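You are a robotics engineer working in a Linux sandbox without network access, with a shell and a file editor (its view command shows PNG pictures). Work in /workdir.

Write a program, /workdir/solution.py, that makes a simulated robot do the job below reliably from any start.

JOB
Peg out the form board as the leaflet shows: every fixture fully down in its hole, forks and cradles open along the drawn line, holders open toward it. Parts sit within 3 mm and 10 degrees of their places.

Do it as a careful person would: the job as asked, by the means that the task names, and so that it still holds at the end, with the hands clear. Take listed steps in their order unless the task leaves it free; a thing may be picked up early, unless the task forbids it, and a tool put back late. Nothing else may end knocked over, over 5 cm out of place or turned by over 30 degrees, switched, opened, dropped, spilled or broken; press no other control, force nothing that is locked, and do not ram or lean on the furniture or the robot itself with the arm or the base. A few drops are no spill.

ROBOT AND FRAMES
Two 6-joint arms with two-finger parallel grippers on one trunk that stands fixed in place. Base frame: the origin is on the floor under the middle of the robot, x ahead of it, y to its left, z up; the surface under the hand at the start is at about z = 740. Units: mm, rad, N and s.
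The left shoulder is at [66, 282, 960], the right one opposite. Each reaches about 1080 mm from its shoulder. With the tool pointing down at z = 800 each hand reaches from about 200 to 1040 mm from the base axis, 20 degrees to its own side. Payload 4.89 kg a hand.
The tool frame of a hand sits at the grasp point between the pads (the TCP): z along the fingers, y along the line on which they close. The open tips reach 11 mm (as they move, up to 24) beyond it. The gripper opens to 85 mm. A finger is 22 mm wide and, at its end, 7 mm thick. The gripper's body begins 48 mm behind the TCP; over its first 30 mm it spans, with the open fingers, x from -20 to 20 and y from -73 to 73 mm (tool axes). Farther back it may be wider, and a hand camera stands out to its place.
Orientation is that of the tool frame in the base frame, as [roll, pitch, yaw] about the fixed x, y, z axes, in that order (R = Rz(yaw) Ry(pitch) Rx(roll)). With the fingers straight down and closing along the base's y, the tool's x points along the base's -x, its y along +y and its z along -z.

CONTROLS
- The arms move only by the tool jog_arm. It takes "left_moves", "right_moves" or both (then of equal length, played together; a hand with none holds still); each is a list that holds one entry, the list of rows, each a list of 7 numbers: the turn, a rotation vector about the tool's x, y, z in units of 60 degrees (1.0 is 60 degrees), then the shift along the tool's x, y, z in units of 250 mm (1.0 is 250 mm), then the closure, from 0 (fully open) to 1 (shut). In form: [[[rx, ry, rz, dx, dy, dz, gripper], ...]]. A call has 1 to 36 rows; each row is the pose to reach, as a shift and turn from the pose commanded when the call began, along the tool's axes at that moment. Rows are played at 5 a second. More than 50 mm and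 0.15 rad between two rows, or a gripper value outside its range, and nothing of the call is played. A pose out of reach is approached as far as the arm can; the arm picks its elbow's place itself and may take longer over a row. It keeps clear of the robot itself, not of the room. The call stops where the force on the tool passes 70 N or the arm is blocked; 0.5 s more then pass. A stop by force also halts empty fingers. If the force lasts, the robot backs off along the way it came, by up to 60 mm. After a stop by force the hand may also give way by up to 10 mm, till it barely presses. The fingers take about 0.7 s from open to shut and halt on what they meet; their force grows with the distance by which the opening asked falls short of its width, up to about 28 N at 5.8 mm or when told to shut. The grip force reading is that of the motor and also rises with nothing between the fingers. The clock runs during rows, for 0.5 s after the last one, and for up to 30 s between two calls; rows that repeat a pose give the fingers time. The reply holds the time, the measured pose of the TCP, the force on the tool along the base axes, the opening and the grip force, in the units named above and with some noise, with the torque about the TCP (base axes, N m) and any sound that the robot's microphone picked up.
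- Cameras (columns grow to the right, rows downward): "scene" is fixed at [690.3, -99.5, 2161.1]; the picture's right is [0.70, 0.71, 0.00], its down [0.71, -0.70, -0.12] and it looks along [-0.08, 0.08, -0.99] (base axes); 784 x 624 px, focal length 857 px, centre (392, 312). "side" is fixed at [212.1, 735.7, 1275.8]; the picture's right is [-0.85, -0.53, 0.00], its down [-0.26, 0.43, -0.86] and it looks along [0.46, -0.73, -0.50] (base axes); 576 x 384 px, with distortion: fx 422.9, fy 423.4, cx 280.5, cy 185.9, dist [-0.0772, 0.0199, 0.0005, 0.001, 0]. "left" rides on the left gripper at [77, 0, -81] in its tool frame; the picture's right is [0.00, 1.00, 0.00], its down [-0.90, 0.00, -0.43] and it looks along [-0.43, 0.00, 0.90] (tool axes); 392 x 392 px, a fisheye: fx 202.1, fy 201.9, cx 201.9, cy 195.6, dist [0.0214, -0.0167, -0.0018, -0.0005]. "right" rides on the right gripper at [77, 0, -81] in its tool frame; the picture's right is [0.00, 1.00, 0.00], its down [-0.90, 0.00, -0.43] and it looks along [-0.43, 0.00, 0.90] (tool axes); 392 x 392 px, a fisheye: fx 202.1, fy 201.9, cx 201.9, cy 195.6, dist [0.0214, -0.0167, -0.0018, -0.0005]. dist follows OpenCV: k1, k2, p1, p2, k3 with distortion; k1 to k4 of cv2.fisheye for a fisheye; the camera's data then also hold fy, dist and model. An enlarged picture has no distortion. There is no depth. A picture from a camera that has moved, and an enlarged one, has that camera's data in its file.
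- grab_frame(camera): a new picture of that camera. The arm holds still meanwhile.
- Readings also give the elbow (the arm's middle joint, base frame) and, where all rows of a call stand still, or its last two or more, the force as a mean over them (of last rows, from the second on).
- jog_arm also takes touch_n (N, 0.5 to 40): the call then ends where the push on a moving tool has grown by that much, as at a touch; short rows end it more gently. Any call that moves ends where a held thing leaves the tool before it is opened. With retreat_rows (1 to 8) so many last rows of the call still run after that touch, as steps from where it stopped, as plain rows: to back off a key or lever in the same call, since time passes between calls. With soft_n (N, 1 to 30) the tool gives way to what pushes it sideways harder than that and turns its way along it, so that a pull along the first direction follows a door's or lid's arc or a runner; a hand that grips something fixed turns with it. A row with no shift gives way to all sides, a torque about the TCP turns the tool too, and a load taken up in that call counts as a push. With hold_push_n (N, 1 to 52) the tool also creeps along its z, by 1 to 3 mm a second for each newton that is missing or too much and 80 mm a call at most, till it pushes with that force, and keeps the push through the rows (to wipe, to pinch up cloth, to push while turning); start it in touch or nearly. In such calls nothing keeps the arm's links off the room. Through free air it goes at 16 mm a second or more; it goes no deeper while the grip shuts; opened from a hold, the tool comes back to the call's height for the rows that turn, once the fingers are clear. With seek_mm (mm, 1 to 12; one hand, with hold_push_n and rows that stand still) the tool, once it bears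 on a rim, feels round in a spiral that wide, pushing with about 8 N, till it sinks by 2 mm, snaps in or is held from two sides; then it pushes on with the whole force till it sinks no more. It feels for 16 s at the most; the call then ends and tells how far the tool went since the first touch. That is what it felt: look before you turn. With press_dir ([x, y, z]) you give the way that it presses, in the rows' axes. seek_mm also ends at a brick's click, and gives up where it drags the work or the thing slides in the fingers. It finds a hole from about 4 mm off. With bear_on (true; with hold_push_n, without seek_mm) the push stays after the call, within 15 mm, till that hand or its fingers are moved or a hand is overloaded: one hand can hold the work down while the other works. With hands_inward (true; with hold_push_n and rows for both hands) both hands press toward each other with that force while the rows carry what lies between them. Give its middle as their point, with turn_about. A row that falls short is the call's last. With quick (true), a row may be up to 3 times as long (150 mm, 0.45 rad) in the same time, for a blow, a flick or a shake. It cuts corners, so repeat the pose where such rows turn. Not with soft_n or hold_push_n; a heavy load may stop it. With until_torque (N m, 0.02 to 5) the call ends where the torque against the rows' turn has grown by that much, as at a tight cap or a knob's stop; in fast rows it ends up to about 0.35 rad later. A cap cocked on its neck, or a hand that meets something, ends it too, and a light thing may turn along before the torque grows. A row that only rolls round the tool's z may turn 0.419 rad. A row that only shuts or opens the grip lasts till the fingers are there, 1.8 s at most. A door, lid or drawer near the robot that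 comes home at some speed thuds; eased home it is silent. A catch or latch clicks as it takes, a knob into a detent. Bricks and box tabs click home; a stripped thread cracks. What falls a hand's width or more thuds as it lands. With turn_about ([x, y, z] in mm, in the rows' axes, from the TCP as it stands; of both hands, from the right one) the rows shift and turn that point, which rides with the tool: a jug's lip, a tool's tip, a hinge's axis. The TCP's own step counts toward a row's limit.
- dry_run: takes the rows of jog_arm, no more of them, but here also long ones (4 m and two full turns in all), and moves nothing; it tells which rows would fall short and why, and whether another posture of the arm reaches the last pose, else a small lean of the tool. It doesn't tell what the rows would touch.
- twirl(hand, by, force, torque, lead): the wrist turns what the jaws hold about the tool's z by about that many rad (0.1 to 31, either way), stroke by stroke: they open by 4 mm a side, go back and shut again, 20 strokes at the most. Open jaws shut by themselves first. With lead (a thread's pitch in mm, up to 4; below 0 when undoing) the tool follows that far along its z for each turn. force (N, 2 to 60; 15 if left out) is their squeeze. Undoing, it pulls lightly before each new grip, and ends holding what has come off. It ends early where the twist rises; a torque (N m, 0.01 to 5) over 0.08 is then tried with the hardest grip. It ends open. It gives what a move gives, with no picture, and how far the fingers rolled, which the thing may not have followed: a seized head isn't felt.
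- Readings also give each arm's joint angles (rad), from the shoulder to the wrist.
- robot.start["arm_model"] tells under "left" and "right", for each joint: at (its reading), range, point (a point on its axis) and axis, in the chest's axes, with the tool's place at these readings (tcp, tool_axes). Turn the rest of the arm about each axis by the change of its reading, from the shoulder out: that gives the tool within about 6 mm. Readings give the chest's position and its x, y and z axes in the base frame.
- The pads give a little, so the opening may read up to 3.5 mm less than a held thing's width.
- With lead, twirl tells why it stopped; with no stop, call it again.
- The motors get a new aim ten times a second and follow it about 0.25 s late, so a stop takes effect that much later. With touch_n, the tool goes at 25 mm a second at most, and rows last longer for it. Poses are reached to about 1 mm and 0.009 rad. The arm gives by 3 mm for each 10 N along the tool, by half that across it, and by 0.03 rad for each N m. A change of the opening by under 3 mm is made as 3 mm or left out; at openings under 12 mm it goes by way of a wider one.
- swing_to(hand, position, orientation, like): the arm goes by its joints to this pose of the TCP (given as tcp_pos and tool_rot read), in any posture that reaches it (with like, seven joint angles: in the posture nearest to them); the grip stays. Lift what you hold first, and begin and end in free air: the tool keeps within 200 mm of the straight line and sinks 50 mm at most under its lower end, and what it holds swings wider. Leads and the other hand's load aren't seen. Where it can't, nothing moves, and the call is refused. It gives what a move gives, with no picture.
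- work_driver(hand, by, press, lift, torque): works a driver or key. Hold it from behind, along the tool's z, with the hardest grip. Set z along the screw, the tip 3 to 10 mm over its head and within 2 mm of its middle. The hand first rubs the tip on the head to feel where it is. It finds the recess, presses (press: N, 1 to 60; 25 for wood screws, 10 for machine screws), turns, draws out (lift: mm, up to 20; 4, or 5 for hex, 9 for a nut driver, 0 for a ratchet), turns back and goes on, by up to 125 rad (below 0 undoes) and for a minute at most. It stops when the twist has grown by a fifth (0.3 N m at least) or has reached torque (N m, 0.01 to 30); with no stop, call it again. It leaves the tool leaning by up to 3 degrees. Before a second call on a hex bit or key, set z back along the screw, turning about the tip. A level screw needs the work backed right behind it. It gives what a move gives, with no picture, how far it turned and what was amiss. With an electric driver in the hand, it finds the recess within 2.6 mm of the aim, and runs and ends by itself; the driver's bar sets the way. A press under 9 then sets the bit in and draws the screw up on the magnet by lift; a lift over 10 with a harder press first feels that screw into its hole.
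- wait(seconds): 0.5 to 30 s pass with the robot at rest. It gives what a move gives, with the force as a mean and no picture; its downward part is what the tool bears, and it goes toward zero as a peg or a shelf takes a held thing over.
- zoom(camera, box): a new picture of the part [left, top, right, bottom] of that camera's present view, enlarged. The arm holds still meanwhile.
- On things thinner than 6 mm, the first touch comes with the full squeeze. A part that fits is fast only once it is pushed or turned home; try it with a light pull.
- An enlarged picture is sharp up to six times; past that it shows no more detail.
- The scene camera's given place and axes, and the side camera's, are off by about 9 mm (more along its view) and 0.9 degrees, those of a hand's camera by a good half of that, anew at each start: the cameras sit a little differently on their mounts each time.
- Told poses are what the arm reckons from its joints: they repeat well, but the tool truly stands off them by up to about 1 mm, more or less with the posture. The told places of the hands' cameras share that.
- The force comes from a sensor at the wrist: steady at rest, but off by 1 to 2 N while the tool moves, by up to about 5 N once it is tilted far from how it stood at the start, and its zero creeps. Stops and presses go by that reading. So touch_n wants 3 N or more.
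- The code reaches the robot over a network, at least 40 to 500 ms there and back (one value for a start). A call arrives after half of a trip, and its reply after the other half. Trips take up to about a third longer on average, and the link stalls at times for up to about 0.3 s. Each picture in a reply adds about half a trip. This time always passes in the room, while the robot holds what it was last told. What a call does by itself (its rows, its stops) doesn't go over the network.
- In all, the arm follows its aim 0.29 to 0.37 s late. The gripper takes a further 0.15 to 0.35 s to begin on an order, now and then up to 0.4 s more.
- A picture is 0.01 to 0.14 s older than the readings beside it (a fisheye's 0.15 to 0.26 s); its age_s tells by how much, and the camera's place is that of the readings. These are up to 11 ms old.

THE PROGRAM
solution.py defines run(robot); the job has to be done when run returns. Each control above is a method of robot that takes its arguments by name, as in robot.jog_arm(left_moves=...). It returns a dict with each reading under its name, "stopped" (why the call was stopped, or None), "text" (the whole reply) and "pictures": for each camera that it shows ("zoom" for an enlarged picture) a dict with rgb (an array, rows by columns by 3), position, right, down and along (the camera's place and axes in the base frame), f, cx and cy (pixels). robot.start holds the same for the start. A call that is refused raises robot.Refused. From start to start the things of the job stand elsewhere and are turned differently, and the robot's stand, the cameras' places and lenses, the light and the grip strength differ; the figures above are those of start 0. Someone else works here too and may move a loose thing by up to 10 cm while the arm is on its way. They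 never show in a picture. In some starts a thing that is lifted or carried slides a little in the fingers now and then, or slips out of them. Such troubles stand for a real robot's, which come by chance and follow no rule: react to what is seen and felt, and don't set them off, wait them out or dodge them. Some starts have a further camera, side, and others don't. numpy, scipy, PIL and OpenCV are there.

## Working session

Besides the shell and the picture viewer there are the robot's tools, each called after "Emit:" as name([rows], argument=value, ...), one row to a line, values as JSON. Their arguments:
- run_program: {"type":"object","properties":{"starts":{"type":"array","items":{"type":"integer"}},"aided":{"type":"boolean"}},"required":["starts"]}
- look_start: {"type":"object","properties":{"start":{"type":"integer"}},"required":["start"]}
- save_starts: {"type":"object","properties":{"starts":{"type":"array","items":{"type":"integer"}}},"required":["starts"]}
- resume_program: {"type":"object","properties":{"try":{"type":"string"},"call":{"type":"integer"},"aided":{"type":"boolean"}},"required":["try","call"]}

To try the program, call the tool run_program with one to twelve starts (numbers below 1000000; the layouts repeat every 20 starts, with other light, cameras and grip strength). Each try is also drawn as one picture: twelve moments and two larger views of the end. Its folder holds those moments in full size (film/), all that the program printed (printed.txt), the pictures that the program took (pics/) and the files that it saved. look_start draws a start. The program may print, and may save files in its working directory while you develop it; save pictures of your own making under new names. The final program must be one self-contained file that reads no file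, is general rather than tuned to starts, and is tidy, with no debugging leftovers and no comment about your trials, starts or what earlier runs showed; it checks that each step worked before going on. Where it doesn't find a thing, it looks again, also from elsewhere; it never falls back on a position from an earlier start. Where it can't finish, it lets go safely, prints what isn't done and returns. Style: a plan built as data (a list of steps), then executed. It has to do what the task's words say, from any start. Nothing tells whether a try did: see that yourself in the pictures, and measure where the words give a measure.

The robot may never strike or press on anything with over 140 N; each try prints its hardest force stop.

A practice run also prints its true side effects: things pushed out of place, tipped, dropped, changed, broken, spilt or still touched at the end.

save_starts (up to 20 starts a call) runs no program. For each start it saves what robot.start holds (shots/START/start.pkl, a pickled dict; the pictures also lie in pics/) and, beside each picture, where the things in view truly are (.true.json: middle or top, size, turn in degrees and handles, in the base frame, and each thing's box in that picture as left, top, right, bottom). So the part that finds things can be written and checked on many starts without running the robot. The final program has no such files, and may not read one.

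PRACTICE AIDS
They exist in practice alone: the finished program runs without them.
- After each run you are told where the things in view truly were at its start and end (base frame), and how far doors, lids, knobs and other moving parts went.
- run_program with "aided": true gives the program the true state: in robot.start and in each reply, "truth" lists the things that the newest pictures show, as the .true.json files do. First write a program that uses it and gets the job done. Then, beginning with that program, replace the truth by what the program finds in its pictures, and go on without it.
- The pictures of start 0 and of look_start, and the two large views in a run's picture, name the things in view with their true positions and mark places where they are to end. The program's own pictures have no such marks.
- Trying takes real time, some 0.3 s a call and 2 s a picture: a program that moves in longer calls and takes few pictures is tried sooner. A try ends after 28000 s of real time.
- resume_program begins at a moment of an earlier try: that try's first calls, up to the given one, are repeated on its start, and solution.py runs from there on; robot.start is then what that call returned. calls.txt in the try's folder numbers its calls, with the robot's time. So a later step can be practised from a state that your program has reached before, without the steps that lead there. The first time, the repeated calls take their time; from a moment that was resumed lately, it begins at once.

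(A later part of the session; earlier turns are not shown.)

```bash
cd /workdir/dev; cat s0_head.py s1_geom.py s1b_things.py
```

```text
import collections
import copy
import functools
import itertools

import cv2
import numpy as np
from scipy.optimize import least_squares
from scipy.spatial import ConvexHull
from scipy.spatial.transform import Rotation

# ------------------------------------------------------------------ geometry

UP = np.array([0.0, 0.0, 1.0])


def unit(v):
    v = np.asarray(v, float)
    return v / np.maximum(np.linalg.norm(v, axis=-1, keepdims=True), 1e-9)


def turn(axis, degrees):
    return Rotation.from_euler(axis, degrees, degrees=True).as_matrix()


def pose(position=(0, 0, 0), axes=None):
    """A 4 x 4 pose."""
    T = np.eye(4)
    T[:3, 3] = position
    if axes is not None:
        T[:3, :3] = axes
    return T


def nudge(x):
    """The pose for a shift x[:3] and a rotation vector x[3:6]."""
    return pose(x[:3], Rotation.from_rotvec(x[3:6]).as_matrix())


def shifted(T, by):
    """T (or a stack of poses), moved by a vector of the base frame."""
    T = np.array(T)
    T[..., :3, 3] += by
    return T


def inverse(T):
    return np.linalg.inv(T)


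def apply(T, points):
    return np.asarray(points, float) @ T[:3, :3].T + T[:3, 3]


def angle_between(A, B):
    """Degrees between the orientations of two poses (or stacks of them)."""
    return np.degrees(np.arccos(np.clip((np.sum(A[..., :3, :3] * B[..., :3, :3], axis=(-1, -2)) - 1) / 2, -1, 1)))


def lean(T):
    """Degrees by which the z axis of T stands off the upright."""
    return np.degrees(np.arccos(np.clip(T[..., 2, 2], -1, 1)))


def distance(A, B):
    return float(np.linalg.norm(A[:3, 3] - B[:3, 3]))


def block(x, y, z):
    """Corners of a box, from its three ranges."""
    return np.array([(a, b, c) for a in x for b in y for c in z], float)


def disc(radius, z, sides=24):
    a = np.arange(sides) * 2 * np.pi / sides
    return np.array([(radius * np.cos(t), radius * np.sin(t), h) for t in a for h in z])


def prism(x, outline):
    """A convex (y, z) outline, drawn out along x."""
    return np.array([(a, b, c) for a in x for b, c in outline], float)


def box(x, y, z, frame=None):
    """A collision box (pose of its middle, half sizes), from its ranges in a frame."""
    low, high = np.sort([x, y, z], axis=1).T
    middle = pose((low + high) / 2)
    return (middle if frame is None else frame @ middle), (high - low) / 2


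def moved(T, boxes):
    return [(T @ middle, half) for middle, half in boxes]


def stacked(boxes):
    return np.array([frame for frame, _ in boxes]), np.array([half for _, half in boxes])


def box_gaps(A, a, B, b):
    """Gaps between pairs of boxes by the separating axis test; below zero they overlap."""
    R = np.einsum('nki,nkj->nij', A[:, :3, :3], B[:, :3, :3])
    t = np.einsum('nki,nk->ni', A[:, :3, :3], B[:, :3, 3] - A[:, :3, 3])
    Q = np.abs(R)
    gap = np.maximum((np.abs(t) - a - np.einsum('nij,nj->ni', Q, b)).max(1),
                     (np.abs(np.einsum('ni,nij->nj', t, R)) - b - np.einsum('nij,ni->nj', Q, a)).max(1))
    p, q = [1, 2, 0], [2, 0, 1]
    cross = (np.abs(t[:, q, None] * R[:, p] - t[:, p, None] * R[:, q])
             - a[:, p, None] * Q[:, q] - a[:, q, None] * Q[:, p]
             - b[:, None, p] * Q[:, :, q] - b[:, None, q] * Q[:, :, p])
    length = np.sqrt(np.maximum(1 - R * R, 1e-9))
    return np.maximum(gap, np.where(length > 0.02, cross / length, -1e9).max((1, 2)))


class Obstacles:
    """A set of boxes that tells how far other boxes and balls keep from it."""

    FAR = 30.0

    def __init__(self, boxes):
        self.frames, self.halves = stacked(boxes)

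    def point_gaps(self, points):
        """Distance of each point (rows) from each box (columns)."""
        axes = self.frames[:, :3, :3]
        local = (points @ axes.transpose(1, 0, 2).reshape(3, -1)).reshape(len(points), -1, 3)
        over = np.abs(local - np.einsum('mk,mki->mi', self.frames[:, :3, 3], axes)) - self.halves
        return np.linalg.norm(np.maximum(over, 0), axis=2)

    def near(self, point, reach):
        """Those of the boxes that come within reach of a point."""
        keep = self.point_gaps(point[None])[0] < reach
        return Obstacles(list(zip(self.frames[keep], self.halves[keep])))

    def ball_room(self, centres, radii):
        """Least gap for each row of balls."""
        gaps = self.point_gaps(centres.reshape(-1, 3)).min(1).reshape(centres.shape[:2])
        return np.minimum((gaps - radii).min(1), self.FAR)

    def box_room(self, frames, halves, far=FAR):
        """Least gap for each row of boxes; gaps over far are not told apart."""
        count, each = frames.shape[:2]
        frames = frames.reshape(-1, 4, 4)
        halves = np.broadcast_to(halves, (count, each, 3)).reshape(-1, 3)
        rough = self.point_gaps(frames[:, :3, 3]) - np.linalg.norm(halves, axis=1)[:, None]
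        i, j = np.nonzero(rough < far)
        room = np.full(count, float(far))
        if len(i):
            gaps = box_gaps(frames[i], halves[i], self.frames[j], self.halves[j])
            np.minimum.at(room, i // each, np.maximum(gaps, rough[i, j]))
        return room


class Solid:
    """A union of convex pieces, with points along its edges for matching it to pictures."""

    def __init__(self, pieces, step=1.5):
        self.pieces = [np.asarray(piece, float) for piece in pieces]
        self.corners = np.vstack(self.pieces)
        self.middle = (self.corners.min(0) + self.corners.max(0)) / 2
        self.radius = np.linalg.norm(self.corners - self.middle, axis=1).max()
        faces = [self._faces(piece) for piece in self.pieces]
        self.planes = np.vstack(faces)
        self.first_plane = np.cumsum([0] + [len(f) for f in faces[:-1]])
        rows = [row for k, piece in enumerate(self.pieces) for row in self._edges(piece, faces[k], step, k)]
        point, along, one, two, owner = (np.array(column) for column in zip(*rows))
        out_one, out_two = np.cross(along, two), np.cross(along, one)
        out_one *= np.sign(np.sum(out_one * one, 1))[:, None]
        out_two *= np.sign(np.sum(out_two * two, 1))[:, None]
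        # A face that lies against another piece makes the edge a seam or an inner corner.
        covered_one = self.contains(point + 0.05 * one - 0.1 * out_two)
        covered_two = self.contains(point + 0.05 * two - 0.1 * out_one)
        inner = self.contains(point + 0.1 * (one + two))
        keep = ~(covered_one & covered_two)
        self.point, self.along, self.owner = point[keep], along[keep], owner[keep]
        self.one = np.where(covered_one[:, None], two, one)[keep]
        self.two = np.where(covered_two[:, None], one, two)[keep]
        self.seam = ((covered_one | covered_two) & ~inner)[keep]
        self.smooth = (np.sum(one * two, 1) > 0.955)[keep]
        self.outward = unit(self.one + self.two)

    @staticmethod
    def _faces(piece):
        planes = ConvexHull(piece).equations
        _, first = np.unique(np.round(planes, 4) + 0.0, axis=0, return_index=True)
        return planes[first]

    @staticmethod
    def _edges(piece, faces, step, owner):
        on = np.abs(piece @ faces[:, :3].T + faces[:, 3]) < 1e-4
        for i, j in itertools.combinations(range(len(faces)), 2):
            ends = piece[on[:, i] & on[:, j]]
            if len(ends) == 2:
                count = max(1, round(np.linalg.norm(ends[1] - ends[0]) / step))
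                for s in (np.arange(count) + 0.5) / count:
                    yield ends[0] + s * (ends[1] - ends[0]), unit(ends[1] - ends[0]), faces[i, :3], faces[j, :3], owner

    def contains(self, points):
        height = points @ self.planes[:, :3].T + self.planes[:, 3]
        return (np.maximum.reduceat(height, self.first_plane, axis=1) < 0).any(1)

    def hides(self, points, eye):
        """Which points the solid hides from the eye, all in its own frame."""
        at_point = points @ self.planes[:, :3].T + self.planes[:, 3]
        at_eye = self.planes[:, :3] @ eye + self.planes[:, 3]
        share = at_point / np.where(np.abs(at_point - at_eye) < 1e-9, 1e-9, at_point - at_eye)
        enter = np.where(at_point > 0, np.where(at_eye > 0, 2.0, share), 0.0)
        leave = np.where((at_point <= 0) & (at_eye > 0), share, 1.0)
        return (np.maximum.reduceat(enter, self.first_plane, axis=1)
                < np.minimum.reduceat(leave, self.first_plane, axis=1)).any(1)
# ------------------------------------------------------------------ the leaflet

# A place is a row (0 nearest the robot), a column (0 on the right) and the yaw of the fixture's own x axis.
Target = collections.namedtuple('Target', 'kind place')
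LEAFLET = [[Target(kind, (row, column, yaw)) for row, column in holes] for kind, yaw, holes in (
    ('plug holder', -90, [(0, 7), (2, 7), (4, 7)]),
    ('switch holder', 90, [(0, 0), (2, 0), (4, 0)]),
    ('cradle', 90, [(2, 6), (4, 6)]),
    ('post', 0, [(0, 2), (0, 4), (4, 2), (4, 4)]),
    ('fork', 90, [(0, 5), (2, 1), (2, 3), (2, 5)]),
    ('fork', 0, [(1, 4), (3, 2), (3, 4)]))]


# ------------------------------------------------------------------ the things

# In pictures a hole seems a little narrower than it is.
HOLE, SEEN_HOLE, PEG_LENGTH = 9.0, 8.7, 12.0
BOARD_HALF, BOARD_HEIGHT = (115.0, 182.0), 18.0
RACK_HALF, RACK_HEIGHT = (104.0, 70.0), 21.0
TRAY_HALF, TRAY_HEIGHT = (65.0, 48.0), 28.0
LEAFLET_HALF_WIDTH, LEAFLET_LENGTH = 210.0, 297.0
LEAFLET_SLOPE = pose(axes=turn('y', -59))
BOARD_HOLES = np.array([(45.0 * (row - 2), 45.0 * (column - 3.5), 0) for row in range(5) for column in range(8)])
RACK_HOLES = np.array([(x, y, 0.0) for x in (-84, -28, 28, 84) for y in (-50, 0, 50)])
TABLE_COLOUR = (97, 103, 106)
# For each colour: its hue, the width of that, and the saturation at which it is too pale.
HUES = {'green': (105, 30, 0.3), 'yellow': (46, 12, 0.47), 'orange': (19, 11, 0.44), 'blue': (222, 18, 0.38),
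        'red': (355, 12, 0.42)}


def peg():
    return np.vstack([block((-4, 4), (-4, 4), (0, -9.5)), block((-2.6, 2.6), (-2.6, 2.6), (-PEG_LENGTH,))])


def holder(half_width):
    """A block with three walls on top; it is open toward +x."""
    w = half_width
    return [block((-11, 11), (-w, w), (0, 16)), block((-11, -8), (-w, w), (16, 30)),
            block((-8, 11), (-w, 3 - w), (16, 30)), block((-8, 11), (w - 3, w), (16, 30))]


def cradle():
    """A block with a V groove along x."""
    return [block((-13, 13), (-10, 10), (0, 16))] + [
        prism((-13, 13), [(s * 1, 16), (s * 10, 16), (s * 10.5, 27), (s * 7.5, 27)]) for s in (-1, 1)]


def post():
    return [disc(10, (0, 4)), disc(7, (4, 38)), disc(9.4, (38, 41))]


def fork():
    """Two tapered prongs; the slot between them runs along x."""
    return [block((-6, 6), (-10, 10), (0, 16))] + [
        np.vstack([block((-6, 6), (s * 4.5, s * 10), (16,)), block((-4, 4), (s * 5.5, s * 10), (44,))])
        for s in (-1, 1)]


class Kind:
    """One sort of fixture. Its frame lies at the root of its square peg, with z up through the body."""

    def __init__(self, name, colour, pieces, symmetry):
        self.name, self.colour, self.symmetry = name, colour, symmetry
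        self.is_round = symmetry == 90
        self.solid = Solid([peg()] + pieces)
        groups = self.solid.pieces if self.is_round else [peg(), np.vstack(pieces)]
        self.boxes = [box(*zip(group.min(0), group.max(0))) for group in groups]
        self.height = self.solid.corners[:, 2].max()


KINDS = {kind.name: kind for kind in (
    Kind('plug holder', 'green', holder(10), 360),
    Kind('switch holder', 'black', holder(14), 360),
    Kind('cradle', 'yellow', cradle(), 180),
    Kind('post', 'orange', post(), 90),
    Kind('fork', 'blue', fork(), 180))}


class Part:
    """A fixture as it was last seen."""

    def __init__(self, kind, T):
        self.kind, self.pose = kind, T

    @property
    def middle(self):
        return apply(self.pose, self.kind.solid.middle)


def slab(half, top, bottom):
    return (-half[0], half[0]), (-half[1], half[1]), (bottom, top)


class Bench:
    """What is known of the bench. Board and racks have their frames on their top faces; the table's frame lies
    under the middle of the board as it was first found."""

    BOARD = Solid([block(*slab(BOARD_HALF, -0.4, -BOARD_HEIGHT))], 500)
    RACK = Solid([block(*slab(RACK_HALF, -0.4, -RACK_HEIGHT))], 500)
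    TRAY = Solid([block(*slab(TRAY_HALF, TRAY_HEIGHT, 0))], 500)
    SHEET = Solid([block((0, LEAFLET_LENGTH), (-LEAFLET_HALF_WIDTH, LEAFLET_HALF_WIDTH), (-1, 0))], 500)

    def __init__(self, board):
        self.board = board
        self.table = shifted(board, -BOARD_HEIGHT * UP)
        self.leaflet = self.tray = None
        self.racks, self.parts = {}, []

    def move_board(self, board):
        """Note that the board has slid, and the parts in its holes with it."""
        for part in filter(self.on_board, self.parts):
            part.pose = board @ inverse(self.board) @ part.pose
        self.board = board

    def without(self, part):
        """The bench as it would be with one part gone."""
        other = copy.copy(self)
        other.parts = [p for p in self.parts if p is not part]
        return other

    def hole(self, row, column, yaw=0):
        return self.board @ pose(BOARD_HOLES[8 * row + column], turn('z', yaw))

    def holes(self):
        plates = [(self.board, BOARD_HOLES)] + [(rack, RACK_HOLES) for rack in self.racks.values()]
        return [plate @ pose(place) for plate, places in plates for place in places]

    def seat(self, T):
        """The hole in which a part at T sits, if any."""
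        return next((hole for hole in self.holes() if distance(hole, T) < 4 and lean(T) < 10), None)

    def on_board(self, part):
        return self.seat(part.pose) is not None and abs((inverse(self.board) @ part.pose)[1, 3]) < BOARD_HALF[1]

    def fills(self, part, target):
        """Whether the part sits fully down at the target, the right way round."""
        off, half = inverse(self.hole(*target.place)) @ part.pose, part.kind.symmetry / 2
        yaw = (np.degrees(np.arctan2(off[1, 0], off[0, 0])) + half) % (2 * half) - half
        return (part.kind.name == target.kind and np.linalg.norm(off[:3, 3]) < 3 and lean(off) < 8
                and (part.kind.is_round or abs(yaw) < 15))

    def is_fitted(self, part):
        return any(self.fills(part, target) for step in LEAFLET for target in step)

    def unfilled(self, targets):
        return [target for target in targets if not any(self.fills(part, target) for part in self.parts)]

    def lacks_parts(self):
        needed = collections.Counter(target.kind for step in LEAFLET for target in step)
        return bool(needed - collections.Counter(part.kind.name for part in self.parts))

    def plates(self):
        return [(self.BOARD, self.board)] + [(self.RACK, rack) for rack in self.racks.values()]

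    def screens(self):
        """The large things that have the colours of fixtures on them."""
        return ([(self.TRAY, self.tray)] if self.tray is not None else []) + (
            [(self.SHEET, self.leaflet @ LEAFLET_SLOPE)] if self.leaflet is not None else [])

    def occluders(self, point, but=None):
        """The solids that may hide something at a point."""
        near = [(solid, T) for solid, T in self.plates() + self.screens()
                if np.max(solid.planes @ inverse(T) @ np.append(point, 1)) < 70]
        return near + [(part.kind.solid, part.pose) for part in self.parts
                       if part is not but and np.linalg.norm(part.middle - point) < 75]

    def boxes(self, but=()):
        """Everything that the arms keep clear of: table, wall, trunk, the gear past the tray, and the things."""
        table = self.table
        boxes = [box((-900, 900), (-1200, 1200), (-200, 0), table), box((330, 600), (-1200, 1200), (0, 900), table),
                 box((-200, 170), (-300, 300), (0, 1250)), box((-50, 330), (-1200, -530), (0, 110), table),
                 box((-400, -50), (-1200, -550), (0, 25), table), box(*slab(BOARD_HALF, 0, -60), self.board)]
        boxes += [box(*slab(np.add(RACK_HALF, 1.5), 0, -60), rack) for rack in self.racks.values()]
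        if self.tray is not None:
            boxes.append(box(*slab(TRAY_HALF, TRAY_HEIGHT, -30), self.tray))
        leaflet, spare = (table @ pose((125, 0, 0)), 100) if self.leaflet is None else (self.leaflet, 2)
        width = LEAFLET_HALF_WIDTH + spare
        boxes.append(box((-30, LEAFLET_LENGTH + 5), (-width, width), (-220, 2), leaflet @ LEAFLET_SLOPE))
        return boxes + [b for part in self.parts if part not in but for b in moved(part.pose, part.kind.boxes)]
```

```bash
cd /workdir/dev; cat s2_view.py s2b_world.py
```

```text
# ------------------------------------------------------------------ pictures

def picture_axes(picture):
    u, _, v = np.linalg.svd(np.array([picture['right'], picture['down'], picture['along']], float).T)
    return u @ v


def ramp(value, low, high):
    return np.clip((value - low) / (high - low), 0, 1)


def sample(image, at):
    """Values of an image at (..., 2) pixel places."""
    return cv2.remap(image, np.ascontiguousarray(at, np.float32), None, cv2.INTER_LINEAR,
                     borderMode=cv2.BORDER_REPLICATE)


class View:
    """A picture without distortion and the place of its camera."""

    def __init__(self, picture, camera, tool=None, opening=None, table_colour=TABLE_COLOUR):
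        self.rgb = np.asarray(picture['rgb'], np.uint8)
        self.f = float(picture['f'])
        self.centre = np.array([picture['cx'], picture['cy']], float) - 0.5
        self.size = np.array(self.rgb.shape[1::-1])
        self.camera, self.tool, self.table_colour = camera, tool, table_colour
        self.cache = {}
        self.free = np.ones(self.rgb.shape[:2], np.uint8)
        if tool is not None:
            for frame, half in finger_boxes(opening) + body_boxes(opening)[:2] + [box((-30, 30), (-40, 40), (-95, -70))]:
                self.paint(self.free, apply(tool @ frame, block(*[(-h - 1.5, h + 1.5) for h in half])), 0)

    @property
    def eye(self):
        return self.camera[:3, 3]

    def project(self, points):
        local = (points - self.eye) @ self.camera[:3, :3]
        return local[..., :2] / np.maximum(local[..., 2:], 1.0) * self.f + self.centre

    def on_level(self, pixel, z):
        """Where the ray of a pixel meets the level z."""
        ray = self.camera[:3, :3] @ np.append((np.asarray(pixel) - self.centre) / self.f, 1)
        return self.eye + ray * (z - self.eye[2]) / min(ray[2], -1e-3)

    def scale(self, point):
        """Pixels to the millimetre at a point."""
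        return self.f / max((point - self.eye) @ self.camera[:3, 2], 1.0)

    def shows(self, pixels, border=2):
        """Which pixel places lie in the picture and clear of the hand."""
        inside = np.all((pixels >= border) & (pixels <= self.size - 1 - border), axis=-1)
        at = np.clip(np.round(pixels), 0, self.size - 1).astype(int)
        return inside & (self.free[at[..., 1], at[..., 0]] > 0)

    def paint(self, image, points, value=1):
        """Fill the outline of a convex thing."""
        outline = cv2.convexHull(np.clip(np.round(self.project(points) * 8), -2e5, 2e5).astype(np.int32))
        cv2.fillConvexPoly(image, outline, value, shift=3)

    def outline(self, solid, T, pieces=slice(None)):
        image = np.zeros(self.free.shape, np.uint8)
        for piece in solid.pieces[pieces]:
            self.paint(image, apply(T, piece))
        return image

    def flat(self, image, T, x, y):
        """The image on a grid in the plane of T, and where that is seen."""
        at = self.project(apply(T, np.stack([*np.meshgrid(x, y, indexing='ij'), np.zeros((len(x), len(y)))], -1)))
        return sample(image, at), self.shows(at)

    def _cached(self, key, make):
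        if key not in self.cache:
            self.cache[key] = make()
        return self.cache[key]

    def shades(self, blur):
        """The blurred logarithm of the colours, in which edges are sought."""
        blur = 0.7 * 1.5 ** round(np.log(max(blur, 0.7) / 0.7) / np.log(1.5))
        return self._cached(('shades', blur), lambda: np.log(
            cv2.GaussianBlur(self.rgb.astype(np.float32), (0, 0), blur) + 25)), blur

    def grain(self, blur):
        """How steep the shades are on plain surfaces."""
        shades, blur = self.shades(blur)
        return self._cached(('grain', blur), lambda: float(np.median(
            np.linalg.norm(np.diff(shades[::3], axis=1), axis=2))))

    def tint(self, colour):
        """How surely each pixel has the colour, from 0 to 1."""
        return self._cached(colour, lambda: self._tint(colour).astype(np.float32))

    def _tint(self, colour):
        rgb = cv2.GaussianBlur(self.rgb.astype(np.float32), (0, 0), 0.8)
        if colour == 'light':
            return np.log(rgb.mean(2) + 10) / 0.25
        rgb = (rgb + 2) / np.add(self.table_colour, 2, dtype=np.float32)
        hue, saturation, value = cv2.split(cv2.cvtColor(rgb * np.float32(TABLE_COLOUR), cv2.COLOR_RGB2HSV))
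        if colour in HUES:
            middle, width, pale = HUES[colour]
            off = np.abs((hue - middle + 180) % 360 - 180)
            return ramp(off, width + 3, width - 3) * ramp(saturation, pale - 0.07, pale + 0.07) * ramp(value, 12, 25)
        # Black plastic is as dark as a shadow, but redder than the table and bluer than the board.
        red, green, blue = cv2.split(np.log(cv2.GaussianBlur(rgb, (0, 0), 0.8)))
        shade = np.exp((red + green + blue) / 3)
        neutral = ramp(red - green, 0.005, 0.035) * ramp(blue - red, -0.15, -0.09) * ramp(blue - red, 0.2, 0.1)
        return np.maximum(neutral * ramp(shade, 0.92, 0.72), ramp(shade, 0.36, 0.26) * ramp(saturation, 0.45, 0.3))


def table_colour(views):
    """The table is the commonest plain surface in wide views, and duller than board and leaflet."""
    pixels = np.concatenate([view.rgb[view.free > 0] for view in views]).astype(float)
    low, high = np.percentile(pixels.sum(1), (20, 45))
    return np.median(pixels[(pixels.sum(1) >= low) & (pixels.sum(1) <= high)], axis=0)


def find_holes(view, plate, places, reach, slack=0.85):
    """The indices and pixel places of those holes of a plate that are plainly seen, and of the right size."""
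    step, side = 0.25, round(HOLE / 2 / 0.25)
    axis = np.arange(-reach - 8, reach + 8 + step / 2, step)
    shades = view.shades(0.7)[0].mean(2)
    found = []
    for k in np.flatnonzero(view.shows(view.project(apply(plate, places)), border=6)):
        patch, seen = view.flat(shades, plate @ pose(places[k]), axis, axis)
        contrast = cv2.blur(patch, (2 * side + 17,) * 2) - cv2.blur(patch, (2 * side - 1,) * 2)
        a, b = np.add(np.unravel_index(np.argmax(contrast[32:-32, 32:-32]), (len(axis) - 64,) * 2), 32)
        if contrast[a, b] < 0.12 or not seen[a - 26:a + 27, b - 26:b + 27].all():
            continue
        rims = []
        for image, across, along in ((patch, a, b), (patch.T, b, a)):
            # The drawn line meets the middle of a hole's side, so the rim is taken on both sides of it.
            for lane in (slice(along - 14, along - 8), slice(along + 9, along + 15)):
                slope = np.gradient(image[:, lane].mean(1))
                for sign in (-1, 1):
                    at = across + sign * side + np.arange(-7, 8)
                    weight = np.maximum(sign * slope[at], 0) ** 3 + 1e-12
                    rims.append(axis[at] @ weight / weight.sum())
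        rims = np.reshape(rims, (2, 2, 2))
        if np.abs(np.diff(rims, axis=2) - SEEN_HOLE).max() < slack and np.abs(np.diff(rims, axis=1)).max() < 0.7:
            found.append((k, view.project(apply(plate, places[k] + np.append(rims.mean((1, 2)), 0)))))
    return np.array([k for k, _ in found], int), np.reshape([at for _, at in found], (-1, 2))


class EdgeFit:
    """Matches the edges of a solid to those in several pictures."""

    def __init__(self, solid, views, others=(), colour=None, held=False):
        self.solid, self.views, self.others, self.colour, self.held = solid, views, others, colour, held

    def visible(self, view, T):
        """Indices of the edge points that the view can see, and which of them are on the outline."""
        solid = self.solid
        eye = apply(inverse(T), view.eye)
        sight = eye - solid.point
        one, two = np.sum(sight * solid.one, 1) > 0, np.sum(sight * solid.two, 1) > 0
        at = view.project(apply(T, solid.point))
        seen = np.all((at > 3) & (at < view.size - 4), axis=1) if self.held else view.shows(at, border=3)
        index = np.flatnonzero(np.where(solid.smooth, one != two, one | two) & seen)
        lifted = solid.point[index] + 0.2 * solid.outward[index]
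        shown = ~solid.hides(lifted, eye)
        for other, place in self.others:
            shown &= ~other.hides(apply(inverse(place) @ T, lifted), apply(inverse(place), view.eye))
        index, lifted = index[shown], lifted[shown]
        beyond = lifted + unit(lifted - eye) * 150
        return index, (one != two)[index] & ~solid.hides(beyond, eye)

    def strengths(self, view, T, index, rim, reach):
        """For edge points: the normals in the picture, offsets along them and the edge strength at each."""
        solid = self.solid
        points = apply(T, solid.point[index])
        at = view.project(points)
        tangent = unit(view.project(points + solid.along[index] @ T[:3, :3].T) - at)
        normal = tangent[:, ::-1] * (1, -1)
        outward = view.project(points + solid.outward[index] @ T[:3, :3].T) - at
        normal *= np.where(np.sum(normal * outward, 1) < 0, -1, 1)[:, None]
        scale = view.scale(apply(T, solid.middle))
        shades, blur = view.shades(max(0.2, reach / 5) * scale)
        stride = max(blur, 1.0) * 0.7
        count = int(np.ceil(max(reach * scale, 1.5) / stride)) + 1
        offsets = np.arange(-count, count + 1) * stride
        lines = at[:, None] + offsets[None, :, None] * normal[:, None]
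        aside = tangent[:, None] * max(1.0, 0.45 * scale)
        profile = (sample(shades, lines - aside) + sample(shades, lines) + sample(shades, lines + aside)) / 3
        slope = np.sum((profile[:, 2:] - profile[:, :-2]) ** 2, axis=2) / (2 * stride) ** 2
        faint = max(2.5 * view.grain(blur), 0.045 / np.hypot(blur, 1.0))
        strength = slope / (slope + faint ** 2)
        sharp = strength * np.sqrt(slope / (slope.max(1, keepdims=True) + 1e-12))
        if self.colour in HUES:
            tint = sample(view.tint(self.colour), lines)
            drop = np.maximum(tint[:, :-2] - tint[:, 2:], 0)
            sharp = np.where((rim & (solid.owner[index] > 0))[:, None], 0.25 * sharp + np.minimum(drop * 2, 0.75), sharp)
        return points, normal, offsets[1:-1], strength, sharp, scale

    def terms(self, view, T, index, rim, reach):
        """Rows of the least-squares problem: points, gradients, misses in mm and weights."""
        points, normal, offsets, _, sharp, scale = self.strengths(view, T, index, rim, reach)
        spread = max(reach * scale, 1.5)
        liked = sharp * np.exp(-0.5 * (offsets / (0.8 * spread)) ** 2)
        best = liked.argmax(1)
        near = np.abs(np.arange(len(offsets)) - best[:, None]) <= 1
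        weight = near * sharp ** 3 + 1e-12 * near
        miss = (weight @ offsets) / weight.sum(1) / scale
        local = (points - view.eye) @ view.camera[:3, :3]
        gradient = np.column_stack([normal, -np.sum(normal * local[:, :2], 1) / local[:, 2]]) @ view.camera[:3, :3].T
        return points, gradient, miss, liked.max(1) * np.where(self.solid.seam[index], 0.15, 1.0)

    def refine(self, T, reaches, spreads=(50, 50, 50, 1, 1, 1), axes=np.eye(3)):
        """The pose near T that fits best. The spreads tell how far it may shift and turn along the axes."""
        start = T
        firmness = np.kron(np.eye(2), T[:3, :3].T @ axes) / np.asarray(spreads, float)
        firmness = firmness @ firmness.T
        for reach in reaches:
            seen = [(view, *self.visible(view, T)) for view in self.views]
            seen = [row for row in seen if len(row[1]) > 5]
            if not seen:
                break
            for _ in range(2):
                points, gradient, miss, weight = (np.concatenate(column) for column in zip(
                    *[self.terms(view, T, index, rim, reach) for view, index, rim in seen]))
                gradient = gradient @ T[:3, :3]
                J = np.hstack([gradient, np.cross(apply(inverse(T), points) - self.solid.middle, gradient)])
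                gone = pose(-self.solid.middle) @ inverse(start) @ T @ pose(self.solid.middle)
                gone = np.append(gone[:3, 3], Rotation.from_matrix(gone[:3, :3]).as_rotvec())
                step = np.zeros(6)
                damping = np.diag([0.3, 0.3, 0.3, 60, 60, 60])
                for _ in range(4):
                    w = weight / (1 + ((miss - J @ step) / (0.15 + 0.3 * reach)) ** 2)
                    step = np.linalg.solve((J.T * w) @ J + damping + firmness, (J.T * w) @ miss - firmness @ gone)
                T = T @ pose(self.solid.middle) @ nudge(step) @ pose(-self.solid.middle)
        return T

    def support(self, T):
        """The evidence for a pose summed over its edges, and the share of its outline that is seen."""
        total, rims = 0.0, [np.zeros(1)]
        for view in self.views:
            index, rim = self.visible(view, T)
            if len(index) > 5:
                _, _, offsets, strength, sharp, scale = self.strengths(view, T, index, rim, 0.9)
                hit = np.sqrt(strength * sharp)[:, np.abs(offsets) <= max(0.45 * scale, 0.8)].max(1)
                total += np.sum((hit - 0.45) * np.where(self.solid.seam[index], np.where(hit > 0.45, 0.6, 0.15), 1.0))
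                rims.append(hit[rim])
        return total, float(np.mean(np.concatenate(rims)))
# ------------------------------------------------------------------ finding the large things

def rim_marks(half, z=0.0, spacing=25.0):
    """Points round a rectangle, with their outward normals."""
    marks = []
    for axis, side in itertools.product((0, 1), (-1, 1)):
        count = max(1, round(2 * half[1 - axis] / spacing))
        for along in (2 * (np.arange(count) + 0.5) / count - 1) * half[1 - axis]:
            point, normal = np.array([along, along, z]), np.zeros(3)
            point[axis], normal[axis] = side * half[axis], side
            marks.append((point, normal))
    return np.array(marks)


def hole_marks(places):
    rim = rim_marks((HOLE / 2, HOLE / 2)) * [[1], [-1]]
    return np.vstack([rim + [place, np.zeros(3)] for place in places])


def leaflet_marks():
    marks = rim_marks((120, LEAFLET_HALF_WIDTH)) + [(120, 0, 0), (0, 0, 0)]
    return marks[marks[:, 1, 0] < 0.5] @ LEAFLET_SLOPE[:3, :3].T


BOARD_MARKS = [('light', rim_marks((110, BOARD_HALF[1])) + [(5, 0, 0), (0, 0, 0)]),
               ('red', rim_marks((5, BOARD_HALF[1]), spacing=50) + [(-110, 0, 0), (0, 0, 0)])]
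RACK_MARKS = [('light', np.vstack([rim_marks(RACK_HALF, spacing=16), hole_marks(RACK_HOLES)]))]
TRAY_MARKS = [('yellow', rim_marks(TRAY_HALF, TRAY_HEIGHT, 14))]
LEAFLET_MARKS = [('light', leaflet_marks())]


def match_marks(views, marks, around, reach, most_turn, gap):
    """Slides and turns a thing on its level till the tint drops across all its marks, coarse to fine.

    Returns the pose and the mean drop, which is near 1 for a plain match.
    """
    radius = max(np.linalg.norm(m[:, 0, :2], axis=1).max() for _, m in marks)
    swing, drop = np.radians(most_turn) * radius, 0.0
    while gap > 0.9:
        steps = lambda limit, step: np.arange(-round(limit / step), round(limit / step) + 1) * step
        shifts = np.array([(x, y, 0) for x in steps(reach, 0.7 * gap) for y in steps(reach, 0.7 * gap)])
        best = -np.inf
        for yaw in np.degrees(steps(swing, gap) / radius):
            T = around @ pose(axes=turn('z', yaw))
            total, count = np.zeros(len(shifts)), np.zeros(len(shifts))
            for view, (colour, m) in itertools.product(views, marks):
                inner, outer = (view.project(apply(T, m[:, 0] + side * gap * m[:, 1]) + shifts[:, None])
                                for side in (-1, 1))
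                seen = view.shows(inner) & view.shows(outer)
                total += np.sum(seen * np.clip(sample(view.tint(colour), inner) - sample(view.tint(colour), outer), -1, 1), 1)
                count += seen.sum(1)
            k = total.argmax()
            if total[k] > best:
                best, found, mean = total[k], shifted(T, shifts[k]), total[k] / max(count[k], 30)
        drop = max(drop, mean) if gap < 5.5 else 0.0
        around, reach, swing, gap = found, 1.2 * gap, 1.5 * gap, gap / 2
    return around, drop


def match_board(views, around, reach, most_turn):
    """The board's pose by its outline, and then by outline and holes together."""
    rough, _ = match_marks(views, BOARD_MARKS, around, reach, most_turn, 8)
    return match_marks(views, BOARD_MARKS + [('light', hole_marks(BOARD_HOLES))], rough, 60, 1.5, 4)[0]


def holes_shown(views, board):
    return sum(len(find_holes(view, board, BOARD_HOLES, 4)[0]) for view in views)


def calibrate(views, board):
    """The camera's place on the hand and the board's pose, from its holes; None if too few fit."""
    x = np.zeros(10)

    def unpack(x):
        return CAMERA_MOUNT @ nudge(x[:6]), board @ pose(x[6:9], turn('z', x[9]))

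    def misses(x, seen):
        mount, plate = unpack(x)
        rows = [x[:3] / 10, x[3:6] * 50]
        for view, index, at in seen:
            view.camera = view.tool @ mount
            rows.append((view.project(apply(plate, BOARD_HOLES[index])) - at).ravel())
        return np.concatenate(rows)

    for reach, slack in ((15, 2.2), (10, 1.6), (3, 1.0)):
        seen = [(view, *find_holes(view, unpack(x)[1], BOARD_HOLES, reach, slack)) for view in views]
        x = least_squares(misses, x, loss='soft_l1', x_scale='jac', args=(seen,)).x
        left_over = misses(x, seen)
    return unpack(x) if len(left_over) > 70 and np.median(np.abs(left_over)) < 0.6 else None


def follow_board(views, board, about):
    """Where the board is now, going by the holes in close views of a point on it."""
    slid = lambda x: pose(about + (x[0], x[1], 0), turn('z', x[3])) @ pose(-about) @ board
    seen = [(view, *find_holes(view, board, BOARD_HOLES, 5)) for view in views]

    def misses(x):
        holes = apply(slid(x), BOARD_HOLES) + x[2] * UP
        return np.concatenate([x / (2, 2, 0.7, 0.2)] + [
            np.ravel(view.project(holes[index]) - at) / view.scale(about) / 0.25 for view, index, at in seen])

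    return slid(least_squares(misses, np.zeros(4), loss='soft_l1').x)
```

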